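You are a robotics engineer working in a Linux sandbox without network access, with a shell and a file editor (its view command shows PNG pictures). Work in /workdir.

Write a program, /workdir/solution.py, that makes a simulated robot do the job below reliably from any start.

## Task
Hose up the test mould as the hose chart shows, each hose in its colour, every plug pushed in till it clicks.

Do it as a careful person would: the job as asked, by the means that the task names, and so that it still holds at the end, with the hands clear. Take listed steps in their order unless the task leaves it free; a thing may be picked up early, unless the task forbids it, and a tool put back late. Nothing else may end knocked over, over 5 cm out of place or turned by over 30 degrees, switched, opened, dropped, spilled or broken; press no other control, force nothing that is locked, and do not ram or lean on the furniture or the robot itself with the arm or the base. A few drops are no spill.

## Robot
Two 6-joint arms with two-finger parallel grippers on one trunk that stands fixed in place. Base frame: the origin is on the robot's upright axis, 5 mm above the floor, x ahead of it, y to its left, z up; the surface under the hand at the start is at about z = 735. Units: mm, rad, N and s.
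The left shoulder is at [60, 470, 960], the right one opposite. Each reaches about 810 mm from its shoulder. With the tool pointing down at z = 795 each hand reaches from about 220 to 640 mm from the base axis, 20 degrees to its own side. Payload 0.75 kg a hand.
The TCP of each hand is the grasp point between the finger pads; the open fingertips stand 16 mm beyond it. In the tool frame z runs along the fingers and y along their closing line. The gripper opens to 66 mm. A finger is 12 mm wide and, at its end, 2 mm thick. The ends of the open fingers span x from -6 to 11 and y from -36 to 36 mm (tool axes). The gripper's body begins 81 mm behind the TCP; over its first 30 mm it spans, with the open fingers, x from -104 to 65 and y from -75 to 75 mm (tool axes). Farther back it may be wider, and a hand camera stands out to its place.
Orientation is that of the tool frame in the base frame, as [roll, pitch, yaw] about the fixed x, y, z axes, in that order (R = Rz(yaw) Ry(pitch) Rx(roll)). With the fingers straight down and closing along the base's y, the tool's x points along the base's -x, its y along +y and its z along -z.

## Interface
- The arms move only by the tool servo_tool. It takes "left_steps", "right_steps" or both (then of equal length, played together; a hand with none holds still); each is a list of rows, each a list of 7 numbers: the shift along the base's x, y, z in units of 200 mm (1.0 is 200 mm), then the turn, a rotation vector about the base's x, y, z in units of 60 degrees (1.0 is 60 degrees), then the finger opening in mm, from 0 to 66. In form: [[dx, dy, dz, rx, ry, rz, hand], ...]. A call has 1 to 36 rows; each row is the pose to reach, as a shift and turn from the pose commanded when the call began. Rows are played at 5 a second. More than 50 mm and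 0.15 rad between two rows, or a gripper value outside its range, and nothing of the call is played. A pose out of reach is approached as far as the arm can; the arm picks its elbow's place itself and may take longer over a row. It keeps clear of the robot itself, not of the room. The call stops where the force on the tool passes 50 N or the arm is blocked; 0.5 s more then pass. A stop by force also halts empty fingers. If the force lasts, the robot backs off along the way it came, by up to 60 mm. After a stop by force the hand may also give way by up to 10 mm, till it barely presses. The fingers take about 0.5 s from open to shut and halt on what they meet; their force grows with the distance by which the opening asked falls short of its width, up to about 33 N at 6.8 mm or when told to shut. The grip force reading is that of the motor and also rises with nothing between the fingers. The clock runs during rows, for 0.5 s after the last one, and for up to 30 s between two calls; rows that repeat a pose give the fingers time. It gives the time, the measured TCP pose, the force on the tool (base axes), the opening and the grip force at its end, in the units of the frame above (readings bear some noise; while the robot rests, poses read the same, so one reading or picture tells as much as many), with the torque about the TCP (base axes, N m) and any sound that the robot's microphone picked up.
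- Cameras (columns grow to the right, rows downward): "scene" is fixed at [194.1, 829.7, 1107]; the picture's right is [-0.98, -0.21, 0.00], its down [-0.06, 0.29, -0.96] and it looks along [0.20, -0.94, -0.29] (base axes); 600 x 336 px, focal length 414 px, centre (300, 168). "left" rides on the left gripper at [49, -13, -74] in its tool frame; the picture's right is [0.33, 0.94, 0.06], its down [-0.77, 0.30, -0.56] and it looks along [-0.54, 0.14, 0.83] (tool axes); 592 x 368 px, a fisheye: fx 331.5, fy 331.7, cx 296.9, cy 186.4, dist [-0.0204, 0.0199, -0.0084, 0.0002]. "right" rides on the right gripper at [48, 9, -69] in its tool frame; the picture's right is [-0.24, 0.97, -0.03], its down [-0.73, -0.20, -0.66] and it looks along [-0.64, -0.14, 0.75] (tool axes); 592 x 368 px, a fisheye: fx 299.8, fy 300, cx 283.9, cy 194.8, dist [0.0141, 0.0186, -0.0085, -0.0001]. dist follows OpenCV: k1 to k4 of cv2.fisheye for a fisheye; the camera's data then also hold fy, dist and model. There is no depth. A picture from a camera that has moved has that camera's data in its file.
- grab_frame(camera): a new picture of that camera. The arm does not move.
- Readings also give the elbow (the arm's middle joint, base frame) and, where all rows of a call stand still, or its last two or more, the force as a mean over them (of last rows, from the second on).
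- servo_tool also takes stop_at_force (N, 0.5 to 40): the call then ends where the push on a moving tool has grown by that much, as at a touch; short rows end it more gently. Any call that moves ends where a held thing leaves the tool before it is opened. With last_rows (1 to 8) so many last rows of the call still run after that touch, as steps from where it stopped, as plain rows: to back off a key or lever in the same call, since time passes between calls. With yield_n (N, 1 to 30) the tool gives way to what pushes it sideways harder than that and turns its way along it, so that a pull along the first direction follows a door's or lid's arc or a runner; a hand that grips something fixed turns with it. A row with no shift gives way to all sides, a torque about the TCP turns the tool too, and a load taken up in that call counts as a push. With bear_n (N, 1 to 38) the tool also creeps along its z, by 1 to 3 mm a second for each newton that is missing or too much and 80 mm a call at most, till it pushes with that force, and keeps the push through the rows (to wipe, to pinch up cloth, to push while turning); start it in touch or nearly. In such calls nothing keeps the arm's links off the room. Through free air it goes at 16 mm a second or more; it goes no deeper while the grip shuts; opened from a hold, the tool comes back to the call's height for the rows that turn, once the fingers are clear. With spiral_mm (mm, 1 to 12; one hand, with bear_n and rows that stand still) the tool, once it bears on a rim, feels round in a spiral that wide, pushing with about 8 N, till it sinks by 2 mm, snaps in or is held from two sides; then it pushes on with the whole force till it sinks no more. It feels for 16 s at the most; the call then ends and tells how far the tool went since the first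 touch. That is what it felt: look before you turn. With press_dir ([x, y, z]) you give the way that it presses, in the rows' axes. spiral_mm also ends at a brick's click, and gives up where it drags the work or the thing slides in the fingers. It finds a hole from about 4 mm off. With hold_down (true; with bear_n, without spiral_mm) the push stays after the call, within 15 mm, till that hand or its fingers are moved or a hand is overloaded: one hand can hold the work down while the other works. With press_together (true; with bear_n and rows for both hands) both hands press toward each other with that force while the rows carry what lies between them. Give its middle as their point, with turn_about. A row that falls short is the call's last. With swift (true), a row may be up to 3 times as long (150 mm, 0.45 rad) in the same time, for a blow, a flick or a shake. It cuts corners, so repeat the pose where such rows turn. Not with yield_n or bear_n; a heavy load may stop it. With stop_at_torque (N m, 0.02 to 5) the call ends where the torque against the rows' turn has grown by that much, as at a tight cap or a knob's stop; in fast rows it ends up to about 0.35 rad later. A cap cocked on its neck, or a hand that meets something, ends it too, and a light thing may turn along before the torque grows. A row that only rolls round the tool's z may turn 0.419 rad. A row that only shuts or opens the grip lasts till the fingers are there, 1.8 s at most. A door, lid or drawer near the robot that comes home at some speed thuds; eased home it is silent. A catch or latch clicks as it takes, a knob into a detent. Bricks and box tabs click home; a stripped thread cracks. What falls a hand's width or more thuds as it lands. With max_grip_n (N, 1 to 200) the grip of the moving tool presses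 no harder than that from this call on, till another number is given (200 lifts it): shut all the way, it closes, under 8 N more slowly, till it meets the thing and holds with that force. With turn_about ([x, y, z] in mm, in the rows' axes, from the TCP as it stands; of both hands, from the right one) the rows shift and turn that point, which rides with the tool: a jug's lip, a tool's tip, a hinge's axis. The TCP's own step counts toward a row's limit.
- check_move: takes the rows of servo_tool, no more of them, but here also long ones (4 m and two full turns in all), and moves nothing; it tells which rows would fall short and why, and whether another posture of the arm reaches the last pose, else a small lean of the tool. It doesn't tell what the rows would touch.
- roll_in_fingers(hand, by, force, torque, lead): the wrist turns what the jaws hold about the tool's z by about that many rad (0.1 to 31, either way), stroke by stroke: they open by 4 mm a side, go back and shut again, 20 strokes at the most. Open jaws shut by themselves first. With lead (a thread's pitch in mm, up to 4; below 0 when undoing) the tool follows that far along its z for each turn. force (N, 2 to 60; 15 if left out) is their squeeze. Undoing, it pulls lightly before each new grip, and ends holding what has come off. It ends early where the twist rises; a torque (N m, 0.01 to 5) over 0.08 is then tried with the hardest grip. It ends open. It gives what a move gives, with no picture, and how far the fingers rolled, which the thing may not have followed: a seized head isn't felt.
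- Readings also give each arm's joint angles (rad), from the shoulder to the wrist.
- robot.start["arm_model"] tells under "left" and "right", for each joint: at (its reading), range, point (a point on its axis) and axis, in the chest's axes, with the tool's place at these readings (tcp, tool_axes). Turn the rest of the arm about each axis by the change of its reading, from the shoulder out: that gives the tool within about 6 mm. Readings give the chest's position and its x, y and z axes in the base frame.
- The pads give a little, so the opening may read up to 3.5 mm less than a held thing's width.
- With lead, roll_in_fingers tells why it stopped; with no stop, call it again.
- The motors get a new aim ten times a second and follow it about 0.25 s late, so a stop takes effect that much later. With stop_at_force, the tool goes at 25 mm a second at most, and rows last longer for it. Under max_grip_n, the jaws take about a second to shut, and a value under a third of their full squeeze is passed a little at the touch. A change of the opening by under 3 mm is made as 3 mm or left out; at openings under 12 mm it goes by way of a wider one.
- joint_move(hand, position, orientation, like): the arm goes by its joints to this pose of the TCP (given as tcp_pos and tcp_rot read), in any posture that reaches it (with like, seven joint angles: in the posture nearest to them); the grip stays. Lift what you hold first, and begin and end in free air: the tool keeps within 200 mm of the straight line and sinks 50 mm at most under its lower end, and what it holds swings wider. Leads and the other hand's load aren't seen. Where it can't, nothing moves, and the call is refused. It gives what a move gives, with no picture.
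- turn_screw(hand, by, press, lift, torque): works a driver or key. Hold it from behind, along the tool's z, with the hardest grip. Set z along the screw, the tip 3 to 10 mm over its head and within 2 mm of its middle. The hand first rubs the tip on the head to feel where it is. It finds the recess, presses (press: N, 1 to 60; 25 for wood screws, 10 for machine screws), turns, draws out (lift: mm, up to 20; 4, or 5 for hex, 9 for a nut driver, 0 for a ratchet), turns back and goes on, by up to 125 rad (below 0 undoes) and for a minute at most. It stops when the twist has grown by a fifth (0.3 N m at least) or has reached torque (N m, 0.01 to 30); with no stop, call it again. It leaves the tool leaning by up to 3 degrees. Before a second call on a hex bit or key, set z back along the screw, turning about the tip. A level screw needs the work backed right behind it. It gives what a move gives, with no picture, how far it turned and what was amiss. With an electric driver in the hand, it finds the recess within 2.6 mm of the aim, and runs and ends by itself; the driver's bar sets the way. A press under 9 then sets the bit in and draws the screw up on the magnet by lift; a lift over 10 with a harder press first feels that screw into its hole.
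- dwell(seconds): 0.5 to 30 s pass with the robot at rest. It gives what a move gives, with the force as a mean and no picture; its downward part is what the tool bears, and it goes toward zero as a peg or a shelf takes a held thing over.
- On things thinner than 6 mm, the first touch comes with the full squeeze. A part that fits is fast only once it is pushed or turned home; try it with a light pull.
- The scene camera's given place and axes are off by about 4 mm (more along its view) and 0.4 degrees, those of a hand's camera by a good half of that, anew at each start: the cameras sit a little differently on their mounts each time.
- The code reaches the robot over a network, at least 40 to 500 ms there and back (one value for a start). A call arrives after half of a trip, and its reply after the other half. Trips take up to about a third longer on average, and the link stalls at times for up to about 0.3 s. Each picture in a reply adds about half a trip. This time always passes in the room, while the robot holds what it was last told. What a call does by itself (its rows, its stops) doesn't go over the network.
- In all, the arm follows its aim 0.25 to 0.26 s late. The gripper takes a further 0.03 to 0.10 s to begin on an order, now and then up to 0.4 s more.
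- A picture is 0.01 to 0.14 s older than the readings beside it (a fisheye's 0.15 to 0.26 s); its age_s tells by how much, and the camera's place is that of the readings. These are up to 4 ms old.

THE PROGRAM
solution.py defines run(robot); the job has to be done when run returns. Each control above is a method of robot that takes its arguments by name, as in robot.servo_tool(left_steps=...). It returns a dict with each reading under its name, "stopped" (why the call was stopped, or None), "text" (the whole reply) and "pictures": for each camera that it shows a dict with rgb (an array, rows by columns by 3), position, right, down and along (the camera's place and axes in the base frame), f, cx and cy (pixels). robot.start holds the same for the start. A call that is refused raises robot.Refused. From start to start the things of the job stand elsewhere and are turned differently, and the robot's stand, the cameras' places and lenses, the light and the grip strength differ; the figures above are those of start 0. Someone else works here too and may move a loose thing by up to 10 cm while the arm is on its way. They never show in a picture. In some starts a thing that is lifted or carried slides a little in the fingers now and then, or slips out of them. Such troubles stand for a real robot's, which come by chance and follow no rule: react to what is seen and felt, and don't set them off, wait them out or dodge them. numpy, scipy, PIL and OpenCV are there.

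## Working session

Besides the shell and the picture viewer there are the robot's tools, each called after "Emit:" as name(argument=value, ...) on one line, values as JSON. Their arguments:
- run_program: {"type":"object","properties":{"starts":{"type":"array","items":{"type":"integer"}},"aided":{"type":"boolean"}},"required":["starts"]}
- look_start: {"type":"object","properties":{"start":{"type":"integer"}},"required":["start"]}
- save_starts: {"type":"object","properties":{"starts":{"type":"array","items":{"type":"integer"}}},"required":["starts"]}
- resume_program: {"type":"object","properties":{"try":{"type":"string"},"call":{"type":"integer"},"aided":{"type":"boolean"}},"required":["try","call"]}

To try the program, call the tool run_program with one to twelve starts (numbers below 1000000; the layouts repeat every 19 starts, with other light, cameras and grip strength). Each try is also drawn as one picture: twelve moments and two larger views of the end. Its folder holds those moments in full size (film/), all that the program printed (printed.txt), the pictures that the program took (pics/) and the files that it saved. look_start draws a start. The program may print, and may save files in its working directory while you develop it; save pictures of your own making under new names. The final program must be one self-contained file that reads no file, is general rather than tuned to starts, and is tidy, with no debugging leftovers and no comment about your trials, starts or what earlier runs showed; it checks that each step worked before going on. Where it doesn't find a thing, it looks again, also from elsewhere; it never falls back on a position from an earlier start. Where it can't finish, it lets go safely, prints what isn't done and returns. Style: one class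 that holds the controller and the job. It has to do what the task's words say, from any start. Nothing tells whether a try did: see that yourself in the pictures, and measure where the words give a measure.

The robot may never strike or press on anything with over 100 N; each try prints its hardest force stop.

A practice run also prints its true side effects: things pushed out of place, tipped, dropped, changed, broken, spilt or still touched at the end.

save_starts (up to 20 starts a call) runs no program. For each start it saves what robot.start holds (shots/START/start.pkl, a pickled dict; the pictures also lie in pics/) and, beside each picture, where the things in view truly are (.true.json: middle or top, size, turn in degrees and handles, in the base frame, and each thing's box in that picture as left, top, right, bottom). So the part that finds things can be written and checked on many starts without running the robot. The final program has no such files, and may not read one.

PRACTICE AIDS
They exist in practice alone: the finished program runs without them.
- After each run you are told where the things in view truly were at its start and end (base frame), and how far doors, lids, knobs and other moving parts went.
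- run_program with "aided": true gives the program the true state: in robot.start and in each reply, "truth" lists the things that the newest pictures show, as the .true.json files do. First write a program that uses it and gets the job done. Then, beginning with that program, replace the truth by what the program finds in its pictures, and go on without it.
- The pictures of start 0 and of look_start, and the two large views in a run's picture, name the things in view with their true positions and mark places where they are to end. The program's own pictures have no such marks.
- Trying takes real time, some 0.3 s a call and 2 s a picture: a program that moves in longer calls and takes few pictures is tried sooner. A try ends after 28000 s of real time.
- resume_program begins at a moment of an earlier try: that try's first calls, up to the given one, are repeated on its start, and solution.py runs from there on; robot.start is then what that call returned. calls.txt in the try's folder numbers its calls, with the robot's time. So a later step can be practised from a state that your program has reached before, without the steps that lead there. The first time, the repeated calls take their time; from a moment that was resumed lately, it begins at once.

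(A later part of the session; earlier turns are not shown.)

Emit:
run_program(starts=[39,43,46,47,48,49,51,55,56], aided=true)

```text
start 39: the program ran to its end; ended at 1364 s after 586 calls; force stops 0; side effects: none; picture: runs/021_start39/film.png
truly, at the start (base frame, mm): blue water hose middle [406.0, 184.0, 754.0]; blue hose plug middle [493.0, 271.0, 757.0], turned -65.0 degrees; blue hose plug middle [524.0, 206.0, 757.0], turned -56.0 degrees; blue water hose middle [414.0, 69.0, 754.0]; blue hose plug middle [511.0, 148.0, 757.0], turned -72.0 degrees; blue hose plug middle [535.0, 74.0, 757.0], turned -65.0 degrees; yellow water hose middle [401.0, -45.0, 754.0]; yellow hose plug middle [513.0, 15.0, 757.0], turned -85.0 degrees; yellow hose plug middle [521.0, -85.0, 757.0], turned -85.0 degrees; red water hose middle [333.0, -147.0, 756.0]; red hose plug middle [436.0, -76.0, 758.0], turned -69.0 degrees; red hose plug middle [454.0, -157.0, 757.0], turned -72.0 degrees; red water hose middle [335.0, -297.0, 754.0]; red hose plug middle [435.0, -233.0, 757.0], turned -79.0 degrees; red hose plug middle [454.0, -287.0, 757.0], turned -64.0 degrees
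truly, at the end (base frame, mm): blue water hose middle [418.0, 272.0, 777.0]; blue hose plug middle [527.0, 352.0, 796.0], turned -87.0 degrees; blue hose plug middle [534.0, 199.0, 796.0], turned -88.0 degrees; blue water hose middle [424.0, 189.0, 779.0]; blue hose plug middle [529.0, 293.0, 796.0], turned -86.0 degrees; blue hose plug middle [537.0, 95.0, 796.0], turned -89.0 degrees; yellow water hose middle [427.0, 65.0, 779.0]; yellow hose plug middle [536.0, 147.0, 796.0], turned -87.0 degrees; yellow hose plug middle [542.0, -10.0, 796.0], turned -88.0 degrees; red water hose middle [435.0, -62.0, 781.0]; red hose plug middle [540.0, 41.0, 796.0], turned -86.0 degrees; red hose plug middle [548.0, -157.0, 797.0], turned -88.0 degrees; red water hose middle [434.0, -144.0, 782.0]; red hose plug middle [544.0, -63.0, 796.0], turned -87.0 degrees

start 43: the simulator could not run this start; take another

start 46: the simulator could not run this start; take another

start 47: the program ran to its end; ended at 1561 s after 669 calls; force stops 0; side effects: none; picture: runs/021_start47/film.png
truly, at the start (base frame, mm): blue water hose middle [313.0, 287.0, 751.0]; blue hose plug middle [427.0, 254.0, 755.0], turned -126.0 degrees; blue hose plug middle [405.0, 223.0, 755.0], turned -103.0 degrees; blue water hose middle [401.0, 237.0, 756.0]; blue hose plug middle [516.0, 260.0, 755.0], turned -97.0 degrees; blue hose plug middle [503.0, 161.0, 755.0], turned -96.0 degrees; yellow water hose middle [351.0, 13.0, 751.0]; yellow hose plug middle [458.0, 89.0, 755.0], turned -72.0 degrees; yellow hose plug middle [472.0, -27.0, 755.0], turned -85.0 degrees; red water hose middle [281.0, -246.0, 751.0]; red hose plug middle [326.0, -111.0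, 755.0], turned -43.0 degrees; red hose plug middle [424.0, -259.0, 755.0], turned -71.0 degrees; red water hose middle [356.0, -391.0, 751.0]; red hose plug middle [490.0, -344.0, 755.0], turned -95.0 degrees; red hose plug middle [435.0, -506.0, 755.0], turned -120.0 degrees
truly, at the end (base frame, mm): blue water hose middle [421.0, 129.0, 780.0]; blue hose plug middle [543.0, 211.0, 791.0], turned -99.0 degrees; blue hose plug middle [512.0, 11.0, 791.0], turned -101.0 degrees; blue water hose middle [435.0, 214.0, 775.0]; blue hose plug middle [552.0, 265.0, 791.0], turned -99.0 degrees; blue hose plug middle [527.0, 108.0, 791.0], turned -100.0 degrees; yellow water hose middle [399.0, 4.0, 772.0]; yellow hose plug middle [520.0, 59.0, 791.0], turned -99.0 degrees; red water hose middle [384.0, -121.0, 776.0]; red hose plug middle [505.0, -38.0, 792.0], turned -98.0 degrees; red hose plug middle [474.0, -238.0, 792.0], turned -99.0 degrees; red water hose middle [367.0, -197.0, 777.0]

start 48: the program ran to its end; ended at 1679 s after 727 calls; force stops 0; side effects: none; picture: runs/021_start48/film.png
truly, at the start (base frame, mm): blue water hose middle [332.0, 234.0, 751.0]; blue hose plug middle [456.0, 251.0, 754.0], turned -106.0 degrees; blue hose plug middle [433.0, 166.0, 754.0], turned -99.0 degrees; blue water hose middle [354.0, -20.0, 753.0]; blue hose plug middle [446.0, 67.0, 754.0], turned -68.0 degrees; blue hose plug middle [478.0, -22.0, 755.0], turned -68.0 degrees; yellow water hose middle [350.0, -69.0, 763.0]; yellow hose plug middle [481.0, -76.0, 756.0], turned -117.0 degrees; yellow hose plug middle [415.0, -183.0, 755.0], turned -126.0 degrees; red water hose middle [345.0, -130.0, 754.0]; red hose plug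 middle [464.0, -159.0, 755.0], turned -128.0 degrees; red hose plug middle [409.0, -242.0, 754.0], turned -128.0 degrees; red water hose middle [310.0, -484.0, 751.0]; red hose plug middle [416.0, -401.0, 754.0], turned -77.0 degrees; red hose plug middle [431.0, -548.0, 754.0], turned -96.0 degrees
truly, at the end (base frame, mm): blue water hose middle [432.0, 93.0, 777.0]; blue hose plug middle [559.0, 146.0, 791.0], turned -103.0 degrees; blue hose plug middle [525.0, -7.0, 792.0], turned -103.0 degrees; blue water hose middle [419.0, 15.0, 778.0]; blue hose plug middle [547.0, 90.0, 792.0], turned -101.0 degrees; blue hose plug middle [504.0, -105.0, 792.0], turned -104.0 degrees; yellow water hose middle [389.0, -108.0, 770.0]; yellow hose plug middle [514.0, -57.0, 792.0], turned -102.0 degrees; yellow hose plug middle [482.0, -204.0, 792.0], turned -104.0 degrees; red water hose middle [344.0, -308.0, 777.0]; red hose plug middle [471.0, -255.0, 792.0], turned -102.0 degrees; red hose plug middle [437.0, -407.0, 792.0], turned -104.0 degrees; red water hose middle [366.0, -229.0, 774.0]; red hose plug middle [492.0, -156.0, 792.0], turned -101.0 degrees; red hose plug middle [450.0, -351.0, 792.0], turned -104.0 degrees

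start 49: the program ran to its end; ended at 1546 s after 624 calls; force stops 1, the hardest at 52 N; side effects: none; picture: runs/021_start49/film.png
truly, at the start (base frame, mm): blue water hose middle [461.0, 336.0, 739.0]; blue hose plug middle [578.0, 337.0, 742.0], turned -111.0 degrees; blue hose plug middle [566.0, 285.0, 742.0], turned -94.0 degrees; blue water hose middle [268.0, 53.0, 739.0]; blue hose plug middle [392.0, 40.0, 742.0], turned -119.0 degrees; blue hose plug middle [347.0, -41.0, 742.0], turned -116.0 degrees; yellow water hose middle [358.0, -139.0, 742.0]; yellow hose plug middle [438.0, -45.0, 743.0], turned -67.0 degrees; yellow hose plug middle [481.0, -135.0, 742.0], turned -66.0 degrees; red water hose middle [284.0, -255.0, 742.0]; red hose plug middle [378.0, -172.0, 742.0], turned -70.0 degrees; red hose plug middle [408.0, -265.0, 743.0], turned -70.0 degrees; red water hose middle [354.0, -305.0, 740.0]; red hose plug middle [464.0, -232.0, 742.0], turned -80.0 degrees; red hose plug middle [470.0, -373.0, 742.0], turned -101.0 degrees
truly, at the end (base frame, mm): blue water hose middle [429.0, 128.0, 765.0]; blue hose plug middle [541.0, 209.0, 778.0], turned -90.0 degrees; blue hose plug middle [539.0, 47.0, 778.0], turned -91.0 degrees; blue water hose middle [432.0, 55.0, 765.0]; blue hose plug middle [540.0, 155.0, 778.0], turned -90.0 degrees; blue hose plug middle [537.0, -48.0, 778.0], turned -92.0 degrees; yellow water hose middle [428.0, -72.0, 758.0]; yellow hose plug middle [538.0, -1.0, 778.0], turned -90.0 degrees; yellow hose plug middle [536.0, -145.0, 778.0], turned -91.0 degrees; red water hose middle [431.0, -213.0, 768.0]; red hose plug middle [537.0, -97.0, 778.0], turned -89.0 degrees;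 red hose plug middle [534.0, -301.0, 778.0], turned -91.0 degrees; red water hose middle [450.0, -287.0, 765.0]; red hose plug middle [535.0, -193.0, 777.0], turned -89.0 degrees; red hose plug middle [534.0, -355.0, 777.0], turned -90.0 degrees

start 51: the program ran to its end; ended at 1359 s after 631 calls; force stops 0; side effects: none; picture: runs/021_start51/film.png
truly, at the start (base frame, mm): blue water hose middle [457.0, 328.0, 753.0]; blue hose plug middle [567.0, 408.0, 756.0], turned -79.0 degrees; blue hose plug middle [573.0, 257.0, 756.0], turned -96.0 degrees; blue water hose middle [375.0, 121.0, 753.0]; blue hose plug middle [488.0, 176.0, 756.0], turned -87.0 degrees; blue hose plug middle [492.0, 76.0, 756.0], turned -87.0 degrees; yellow water hose middle [355.0, -100.0, 757.0]; yellow hose plug middle [488.0, -93.0, 757.0], turned -114.0 degrees; yellow hose plug middle [417.0, -221.0, 756.0], turned -129.0 degrees; red water hose middle [271.0, -26.0, 753.0]; red hose plug middle [377.0, -65.0, 756.0], turned -131.0 degrees; red hose plug middle [367.0, -90.0, 756.0], turned -105.0 degrees; red water hose middle [291.0, -434.0, 753.0]; red hose plug middle [397.0, -368.0, 756.0], turned -82.0 degrees; red hose plug middle [411.0, -467.0, 756.0], turned -82.0 degrees
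truly, at the end (base frame, mm): blue water hose middle [449.0, 154.0, 776.0]; blue hose plug middle [571.0, 217.0, 792.0], turned -99.0 degrees; blue hose plug middle [546.0, 57.0, 792.0], turned -100.0 degrees; blue water hose middle [441.0, 78.0, 776.0]; blue hose plug middle [562.0, 163.0, 792.0], turned -97.0 degrees; blue hose plug middle [531.0, -38.0, 792.0], turned -100.0 degrees; yellow water hose middle [415.0, -45.0, 780.0]; yellow hose plug middle [537.0, 10.0, 792.0], turned -98.0 degrees; yellow hose plug middle [516.0, -133.0, 792.0], turned -99.0 degrees; red water hose middle [403.0, -171.0, 773.0]; red hose plug middle [523.0, -86.0, 792.0], turned -98.0 degrees; red hose plug middle [492.0, -287.0, 792.0], turned -99.0 degrees; red water hose middle [386.0, -244.0, 776.0]; red hose plug middle [508.0, -181.0, 792.0], turned -98.0 degrees; red hose plug middle [482.0, -340.0, 792.0], turned -99.0 degrees

start 55: the program ran to its end; ended at 1194 s after 573 calls; force stops 0; side effects: none; picture: runs/021_start55/film.png
truly, at the start (base frame, mm): blue water hose middle [359.0, 387.0, 753.0]; blue hose plug middle [496.0, 375.0, 757.0], turned -117.0 degrees; blue hose plug middle [403.0, 256.0, 757.0], turned -139.0 degrees; blue water hose middle [263.0, 79.0, 755.0]; blue hose plug middle [405.0, 113.0, 757.0], turned -99.0 degrees; blue hose plug middle [325.0, -51.0, 758.0], turned -129.0 degrees; yellow water hose middle [355.0, -27.0, 753.0]; yellow hose plug middle [452.0, 56.0, 757.0], turned -72.0 degrees; yellow hose plug middle [482.0, -39.0, 757.0], turned -72.0 degrees; red water hose middle [353.0, -176.0, 756.0]; red hose plug middle [455.0, -105.0, 757.0], turned -77.0 degrees; red hose plug middle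 [475.0, -177.0, 758.0], turned -68.0 degrees; red water hose middle [334.0, -264.0, 758.0]; red hose plug middle [446.0, -286.0, 759.0], turned -115.0 degrees; red hose plug middle [417.0, -353.0, 757.0], turned -119.0 degrees
truly, at the end (base frame, mm): blue water hose middle [385.0, 189.0, 794.0]; blue water hose middle [390.0, 106.0, 782.0]; yellow water hose middle [388.0, -17.0, 774.0]; red water hose middle [390.0, -146.0, 779.0]; red hose plug middle [500.0, -49.0, 797.0], turned -89.0 degrees; red water hose middle [390.0, -226.0, 783.0]

start 56: the program ran to its end; ended at 1704 s after 702 calls; force stops 0; side effects: none; picture: runs/021_start56/film.png
truly, at the start (base frame, mm): blue water hose middle [340.0, 297.0, 751.0]; blue hose plug middle [413.0, 400.0, 754.0], turned -61.0 degrees; blue hose plug middle [472.0, 302.0, 754.0], turned -66.0 degrees; blue water hose middle [284.0, 91.0, 753.0]; blue hose plug middle [388.0, 159.0, 754.0], turned -81.0 degrees; blue hose plug middle [408.0, 62.0, 754.0], turned -80.0 degrees; yellow water hose middle [279.0, 65.0, 754.0]; yellow hose plug middle [387.0, 134.0, 754.0], turned -80.0 degrees; yellow hose plug middle [399.0, 37.0, 755.0], turned -78.0 degrees; red water hose middle [317.0, -26.0, 751.0]; red hose plug middle [451.0, 3.0, 754.0], turned -113.0 degrees; red hose plug middle [403.0, -103.0, 754.0], turned -121.0 degrees; red water hose middle [351.0, -247.0, 751.0]; red hose plug middle [450.0, -175.0, 754.0], turned -80.0 degrees; red hose plug middle [479.0, -271.0, 754.0], turned -78.0 degrees
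truly, at the end (base frame, mm): blue water hose middle [394.0, 271.0, 773.0]; blue hose plug middle [501.0, 357.0, 791.0], turned -87.0 degrees; blue hose plug middle [511.0, 201.0, 791.0], turned -88.0 degrees; blue water hose middle [402.0, 196.0, 779.0]; blue hose plug middle [505.0, 301.0, 791.0], turned -86.0 degrees; blue hose plug middle [516.0, 101.0, 792.0], turned -89.0 degrees; yellow water hose middle [405.0, 66.0, 776.0]; yellow hose plug middle [512.0, 150.0, 792.0], turned -86.0 degrees; yellow hose plug middle [522.0, 0.0, 792.0], turned -88.0 degrees; red water hose middle [421.0, -73.0, 774.0]; red hose plug middle [519.0, 49.0, 791.0], turned -85.0 degrees; red hose plug middle [530.0, -151.0, 791.0], turned -89.0 degrees; red water hose middle [416.0, -136.0, 777.0]; red hose plug middle [524.0, -51.0, 792.0], turned -86.0 degrees; red hose plug middle [532.0, -208.0, 791.0], turned -88.0 degrees
```

```bash
cd /workdir; ls runs | grep ^021; python3 dev/lg.py $(ls -d runs/021*/log.txt | cut -d/ -f2) | cut -c1-600; python3 dev/sv.py $(ls -d runs/021*/state.pkl | cut -d/ -f2); grep -h ' row ' runs/021*/log.txt | tr -s ' '; python3 dev/t46.py 021
```

```text
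021_start39
021_start43
021_start46
021_start47
021_start48
021_start49
021_start51
021_start55
021_start56
== 021_start39
  ok 84:A/19 131:1/19 177:B/15 222:3/19 271:2/19
317 AGAIN 
  ok 337:5/23
386  4 L 20 [433 35 759] 35 | sight [-0 0 1] [-0 -7] 11 0.52 | down [-1.9 -1.2 -0.2] [-4 2 7] 31 side 0 0 | grip 17.3 1.0 [1.1 0 9.4] 20.0 | in 17.3 [0.8 0.5 3.3] [-0.5 -1.8] 0.52 | pushed False 12 [1.4 1.6 -0.4] | in 17.3 [-0.1 0 0.8] [-0.6 -1.2] 0.54 | pushed True 19 [14.5 -2.8 1.8]
  ok 443:C/19 492:6/23 539:D/19
586 END 123456ABCD
== 021_start43
  ok 84:A/23 130:1/19
== 021_start46
  ok 84:5/15 132:2/19
== 021_start47
  ok 84:5/15 130:2/23
180  3 L 15 [392 224 753] -13 | sight [-0 -0 2] [-0 -2] 10 0.43 | down [-1.6 -0 1.6] [-8 7 17] 30 side 0 0 | grip 16.4 0.94 [2.6 0 10.9] 15.2 | in 16.4 [1.9 0.4 0.1] [-0.1 0.2] 0.5 | pushed False 12 [0.5 4 0.6] | in 16.4 [-0 0.1 0.2] [-0.1 -0.3] 0.5 | pushed False 12 [1 -1.7 -2.1] | in 16.4 [-0.1 0.1 0.6] [-0.3 -0.9] 0.49 | pushed True 19 [12.4 0.4 -1.4]
  ok 251:4/19 299:C/19
344 SHIFT 6 R [474 -345 755] [431 -340 754] | down [1 0.7 -0.7] [-5 -1 11] 26 side 0 0 | hose grip 21.6
374 SHIFT 6 R [475 -345 754] [431 -343 754] | down [1.6 -1.3 -0.7] [-3 -1 7] 26 side 0 0 | hose grip 6.0 | hose drag [-92 77 0]
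405 SHIFT 6 R [386 -272 754] [357 -272 754] | down [-0.6 -0.2 -0.4] [-4 -2 13] 26 side 0 0 | hose grip 14.0
  ok 432:1/19 477:A/23 528:B/15 572:6/15 620:D/19
669 END 123456ABCD
== 021_start48
  ok 84:B/19 131:3/19 180:1/19 225:A/15 273:D/23
319 SHIFT 6 R [389 -55 769] [371 -113 756] | down [0.6 0.9 -0.7] [-6 -9 6] 26 side -5 0 | hose grip 4.9 | hose drag [21 -118 0]
  ok 349:6/27
402 SHIFT 2 R [486 -144 759] [364 -92 756] | down [-1.1 -0.3 -0.8] [-1 0 9] 26 side 0 0 | hose grip 6.3 | hose drag [-60 104 0]
  ok 434:5/23
480  2 R 20 [446 -51 757] 18 | sight [-0 -1 -0] [-0 -1] 10 0.63 | down [1 1.1 1] [-7 -7 7] 30 side 0 0 | grip 16.4 0.965 [6.5 0 9.1] 20.2 | in 16.4 [4 0.1 0.5] [-0.6 -0.8] 0.54 | !blk503 | !blk504 | !blk505 | !blk506 | !blk507 | !blk508 | pushed False 39 [12.6 0.2 3.5] | in 14.7 [2.3 -0.2 -10.8] [-0.6 8.3] 0.53 | in 14.7 [0.8 -0 0.3] [-1.1 -1.9] 0.53 | pushed True 19 [15.8 1.3 1.1]
549 SHIFT 4 R [404 -408 755] [316 -427 756] | down [-0.2 0.9 -0.7] [-5 -2 20] 26 side 0 0 | hose grip 6.3 | hose drag [-46 -39 0]
578  4 R 5 [361 -442 756] 13 | sight [-0 -0 1] [-0 -2] 10 0.52 | down [-2.7 0.5 -0.1] [-5 -2 26] 30 side 0 0 | grip 16.8 0.965 [1.1 0 8.5] 4.9 | in 16.8 [1.4 0.1 0.2] [-0.3 -1] 0.54 | pushed False 9 [0.3 -4.5 -4.5] | in 16.8 [-0.3 -0.3 2] [0.4 -2.5] 0.53 | pushed False 12 [0.2 0.5 -1.2] | in 16.8 [-0.1 -0.2 0.3] [0.7 -0.1] 0.53 | pushed True 12 [12 1.4 -0.7]
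650  C R 15 [382 -295 756] -49 | sight [-1 -0 2] [-0 -3] 11 0.56 | down [1.9 0.6 0.6] [-10 -4 13] 30 side 0 0 | grip 16.8 0.965 [4.4 0 9.5] 15.1 | in 16.8 [2.5 -1 0.2] [1.4 -1.2] 0.53 | pushed False 12 [2 -1.6 -0.1] | in 16.4 [-1.2 -0.2 3.8] [1.8 -5.7] 0.52 | in 16.4 [-0.5 -0.1 0.2] [2.1 1] 0.5 | pushed False 12 [0.7 0.7 -0.6] | in 16.4 [-0.2 0.2 0.3] [1.9 -0.2] 0.51 | pushed True 19 [13.7 0.9 0.4]
727 END 123456ABCD
== 021_start49
  ok 84:2/19
133 AGAIN 
  ok 153:5/15 202:6/12 248:D/15 293:3/15 340:B/12 386:1/12 433:A/15
481  C R 15 [443 -193 744] 42 | sight [-0 -1 -0] [-1 -4] 11 0.41 | down [5.2 1.9 3.1] [-4 -5 10] 30 side -30 -30 | grip 0.0 0.913 [8 0 9.8] 16.2
512  C R 15 [443 -177 743] 47 | sight [1 0 -2] [-1 -3] 9 0.52 | down [1.6 0.1 2.3] [-6 -5 15] 30 side -45 40 | grip 15.8 0.913 [5.5 0 10.5] 15.3 | in 15.8 [0.2 -0.3 0.2] [0.1 0.4] 0.5 | pushed False 12 [2.7 0.4 -0.5] | in 15.8 [-0.1 -0.5 -0.6] [1.3 1.2] 0.5 | pushed True 15 [13.6 0.7 1.6]
572  4 R 15 [373 -156 745] 67 | sight [1 1 -2] [1 -3] 10 0.55 | down [-2.4 -2.4 2.5] [-10 -13 22] 30 side -15 10 | !50N584 | grip 15.1 0.913 [3.1 0 11.7] 15.0 | in 14.0 [3.1 1 3.7] [-2.7 -2] 0.45 | pushed True 15 [14.1 1.4 0.6]
624 END 123456ABCD
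== 021_start51
84  3 L 30 [475 76 756] 2 | sight [2 0 1] [2 -29] 10 0.44 | down [1.4 -1.8 -0.7] [-6 6 4] 30 side 0 0 | grip 16.1 0.917 [4.9 0 8.4] 30.0 | in 15.9 [-6.1 -0.6 15] [0.9 -28.5] 0.54 | put down [427 -2 765]
  ok 121:B/19 167:3/19
218  2 R 25 [472 -89 756] -24 | sight [-0 1 -0] [-0 -5] 10 0.65 | down [-0.8 0.6 1.1] [-8 -7 9] 30 side 0 0 | grip 15.9 0.917 [3.3 0 10.5] 25.4 | in 15.9 [2.8 0.4 -0.4] [-0.3 0.7] 0.5 | pushed False 12 [2.7 -2.7 -1.2] | in 15.9 [0.1 -0.3 -0.2] [0.3 0.2] 0.5 | pushed False 12 [3.1 -1.9 -1] | in 15.9 [-0.1 0.2 0.3] [-0.1 -0.4] 0.52 | !blk270 | pushed True 19 [14 1.6 -1.3]
  ok 293:1/23 343:A/19 390:4/19 439:5/19 486:C/19 535:6/19 584:D/19
631 END 123456ABCD
== 021_start55
  ok 84:3/19 133:B/23 181:1/23 227:A/19 273:2/19
320  5 R 35 [467 -40 755] 0 | sight [1 2 3] [-1 -0] 10 0.64 | down [-1.3 2.2 2.1] [-11 -12 13] 31 side -5 0 | grip 18.0 1.027 [4.3 0 11.4] 36.0 | in 18.0 [0.9 -0.7 -1.5] [1.5 5.1] 0.47 | in 18.0 [4.8 0.9 2.9] [-1.2 -8.7] 0.49 | in 18.0 [0.2 -0.8 -0.7] [0.2 1.3] 0.46 | pushed False 6 [6.5 -6.1 1.8] | in 18.0 [-0.9 -0.2 0.3] [0.7 0.1] 0.47 | pushed True 19 [19.2 -1.7 1]
  ok 381:4/19 431:C/19 479:D/23 526:6/19
573 END 123456ABCD
== 021_start56
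  ok 84:1/15 132:A/15
177  6 R 20 [437 -178 757] 10 | sight [-1 1 1] [-0 -2] 11 0.49 | down [0.7 1 1.1] [-8 -6 11] 30 side 0 0 | grip 16.8 0.959 [6.5 0 9.1] 20.7 | in 16.8 [3.6 0.6 0.2] [-0.5 0.7] 0.5 | pushed False 23 [25.4 0.7 5.6] | !LEFT203
  ok 225:B/15 269:3/19
318 AGAIN 
  ok 338:C/15
386 AGAIN 
  ok 406:4/15
450 AGAIN 
  ok 470:D/15
518 AGAIN 
  ok 538:6/19
584 AGAIN 
  ok 604:5/19 651:2/19
702 END 123456ABCD
[64 134] row [551.4 65.53 796. 9.33 -0. 52.61 94.02 59.01] [0.52 0.63 0.56 0.57 0.56 0.62 0.62 0.68 0.6 0.6 ]
[363] >> ['heard: snap', 'stopped in row 6 (right hand): the arm was blocked; the commanded pose is now the measured one']
[64 144] row [519.26 -85.78 787. -14.12 -0. 50.02 101.98 56.01] [0.64 0.58 0.59 0.65 0.61 0.65 0.58 0.64 0.66 0.56]
[64 129] row [530.08 -3.08 775.95 -46.67 0.05 46.28 113.74 51.82] [0.58 0.6 0.61 0.64 0.58 0.6 0.56 0.59 0.58 0.52]
[64 135] row [514.08 -16.79 790. -47.49 0. 49.44 104.55 55.04] [0.6 0.51 0.64 0.62 0.62 0.58 0.62 0.62 0.57 0.61]
[64 133] row [ 507.73 -138.7 793. -68.16 0. 50.74 100.16 56.63] [0.54 0.53 0.62 0.66 0.65 0.61 0.67 0.6 0.67 0.59]
[503] >> ['stopped in row 6 (right hand): the arm was blocked; the commanded pose is now the measured one']
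[504] >> ['stopped in row 7 (right hand): the arm was blocked; the commanded pose is now the measured one']
[505] >> ['stopped in row 7 (right hand): the arm was blocked; the commanded pose is now the measured one']
[506] >> ['stopped in row 7 (right hand): the arm was blocked; the commanded pose is now the measured one']
[507] >> ['stopped in row 7 (right hand): the arm was blocked; the commanded pose is now the measured one']
[508] >> ['stopped in row 7 (right hand): the arm was blocked; the commanded pose is now the measured one']
[64 145] row [545.64 -73. 776. -3.73 -0. 48. 108.09 53.92] [0.63 0.58 0.66 0.63 0.66 0.61 0.63 0.62 0.59 0.59]
[584] >> ['stopped in row 1 (right hand): the force on the tool passed its limit at 52 N (the readings are from after the stop); the commanded pose is now the measured one']
[64 122] row [528.61 -63.09 790.08 -46.76 0.99 48.22 107.05 54.02] [0.67 0.65 0.62 0.63 0.56 0.68 0.6 0.64 0.66 0.6 ]
[270] >> ['heard: snap', 'stopped in row 6 (right hand): the arm was blocked; the commanded pose is now the measured one']
[64 121] row [506.3 -23.11 795.5 -0.8 0.67 54.01 90.01 61.01] [0.55 0.62 0.62 0.57 0.46 0.55 0.56 0.6 0.63 0.59]
[64 140] row [523.96 75.51 792.76 15.83 -1.01 50.44 101.09 56.05] [0.55 0.64 0.65 0.58 0.61 0.6 0.57 0.66 0.62 0.56]
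[203] >> ['stopped in row 6 (right hand): the held thing left the tool; the commanded pose is now the measured one']
021/39 l A(-0.2 -0.4 f6) 1(-0.6 0.0 f6) B(-0.4 -0.4 f6) 3(-0.9 0.2 f6) 2(-0.4 0.1 f9) !4(0.7 -0.7) 4(-0.4 -0.1 f6)
021/39 r 5(-1.0 -0.7 f9) C(-1.0 -0.5 f6) 6(-0.1 -0.1 f12) D(-0.9 -0.4 f9)
021/43 l A(0.6 -1.6 f9) 1(-0.6 -0.9 f6)
021/46 l 2(0.1 -1.0 f6)
021/46 r 5(-0.3 -0.2 f3)
021/47 l 2(0.9 -0.1 f6) !3(0.7 -1.1) !3(-0.5 -3.7) 3(1.0 -0.1 f6) 1(1.4 -0.4 f6) A(0.5 -0.4 f9) B(0.7 -0.2 f6)
021/47 r 5(-0.1 -1.1 f12) 4(-0.5 -0.5 f6) C(-1.6 -1.6 f9) 6(-0.6 -0.6 f3) D(-0.9 -1.4 f9)
021/48 l B(0.4 -0.4 f9) 1(-0.2 -0.2 f6) A(1.9 -1.1 f6)
021/48 r 3(-0.8 -0.8 f9) D(-0.5 -1.1 f9) 6(0.1 -0.6 f27) 5(-0.1 -0.3 f9) !2(1.0 -0.9) 2(-0.1 -0.7 f6) !4(-1.0 -4.8) !4(-1.5 -3.8) 4(-0.3 0.1 f6) !C(-2.2 0.3) !C(-1.1 -2.6) C(-1.4 1.3 f6)
021/49 l B(1.1 -0.8 f6) 1(1.2 -1.4 f6) A(1.4 -1.8 f3)
021/49 r 2(0.5 -0.5 f9) 5(-0.3 -0.2 f6) 6(-0.4 -0.3 f6) D(-0.9 -0.4 f9) 3(-0.1 -1.3 f6) !C(-0.7 -0.8) C(-0.4 -0.5 f12) 4(0.6 -0.2 f9)
021/51 l B(-0.1 -1.1 f6) 3(-0.6 0.1 f6) 1(-0.4 -0.4 f9) A(0.3 -0.6 f6)
021/51 r !2(-0.9 -1.7) !2(-1.8 -2.4) 2(-1.1 -0.4 f9) 4(-0.7 -1.0 f6) 5(-0.7 -0.4 f6) C(-1.2 -0.5 f9) 6(-0.4 -0.2 f6) D(-1.3 -0.8 f6)
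021/55 l B(-0.3 -0.7 f9) 1(-0.4 -0.6 f9) A(-0.4 -1.2 f9) 2(-0.6 0.1 f9)
021/55 r 3(-1.5 -1.1 f9) !5(0.2 -0.1) 5(-1.9 -0.8 f9) 4(-1.0 -1.0 f6) C(-1.4 -0.7 f6) D(-1.6 -1.2 f9) 6(-0.4 -0.8 f6)
021/56 l 1(1.2 -1.0 f6) A(2.0 -1.0 f9) B(1.3 -0.6 f6) 3(0.3 -1.4 f15) 5(1.1 -1.5 f15) 2(2.2 1.3 f19)
021/56 r !6(0.6 -0.6) C(-0.1 -0.3 f6) 4(0.5 2.9 f15) D(0.1 -0.4 f9) 6(0.8 -0.5 f12)
```

```bash
cd /workdir && wc -l src/* && ls
```

```text
  192 src/00_head.py
   86 src/10_kin.py
   88 src/20_motion.py
   67 src/30_cam.py
   90 src/40_calib.py
  108 src/50_row.py
   51 src/55_bench.py
   93 src/60_plugs.py
   92 src/65_hoses.py
  192 src/70_plan.py
  200 src/80_handle.py
   98 src/90_job.py
 1357 total
dev
pics
runs
shots
solution.py
src
start0
w
```

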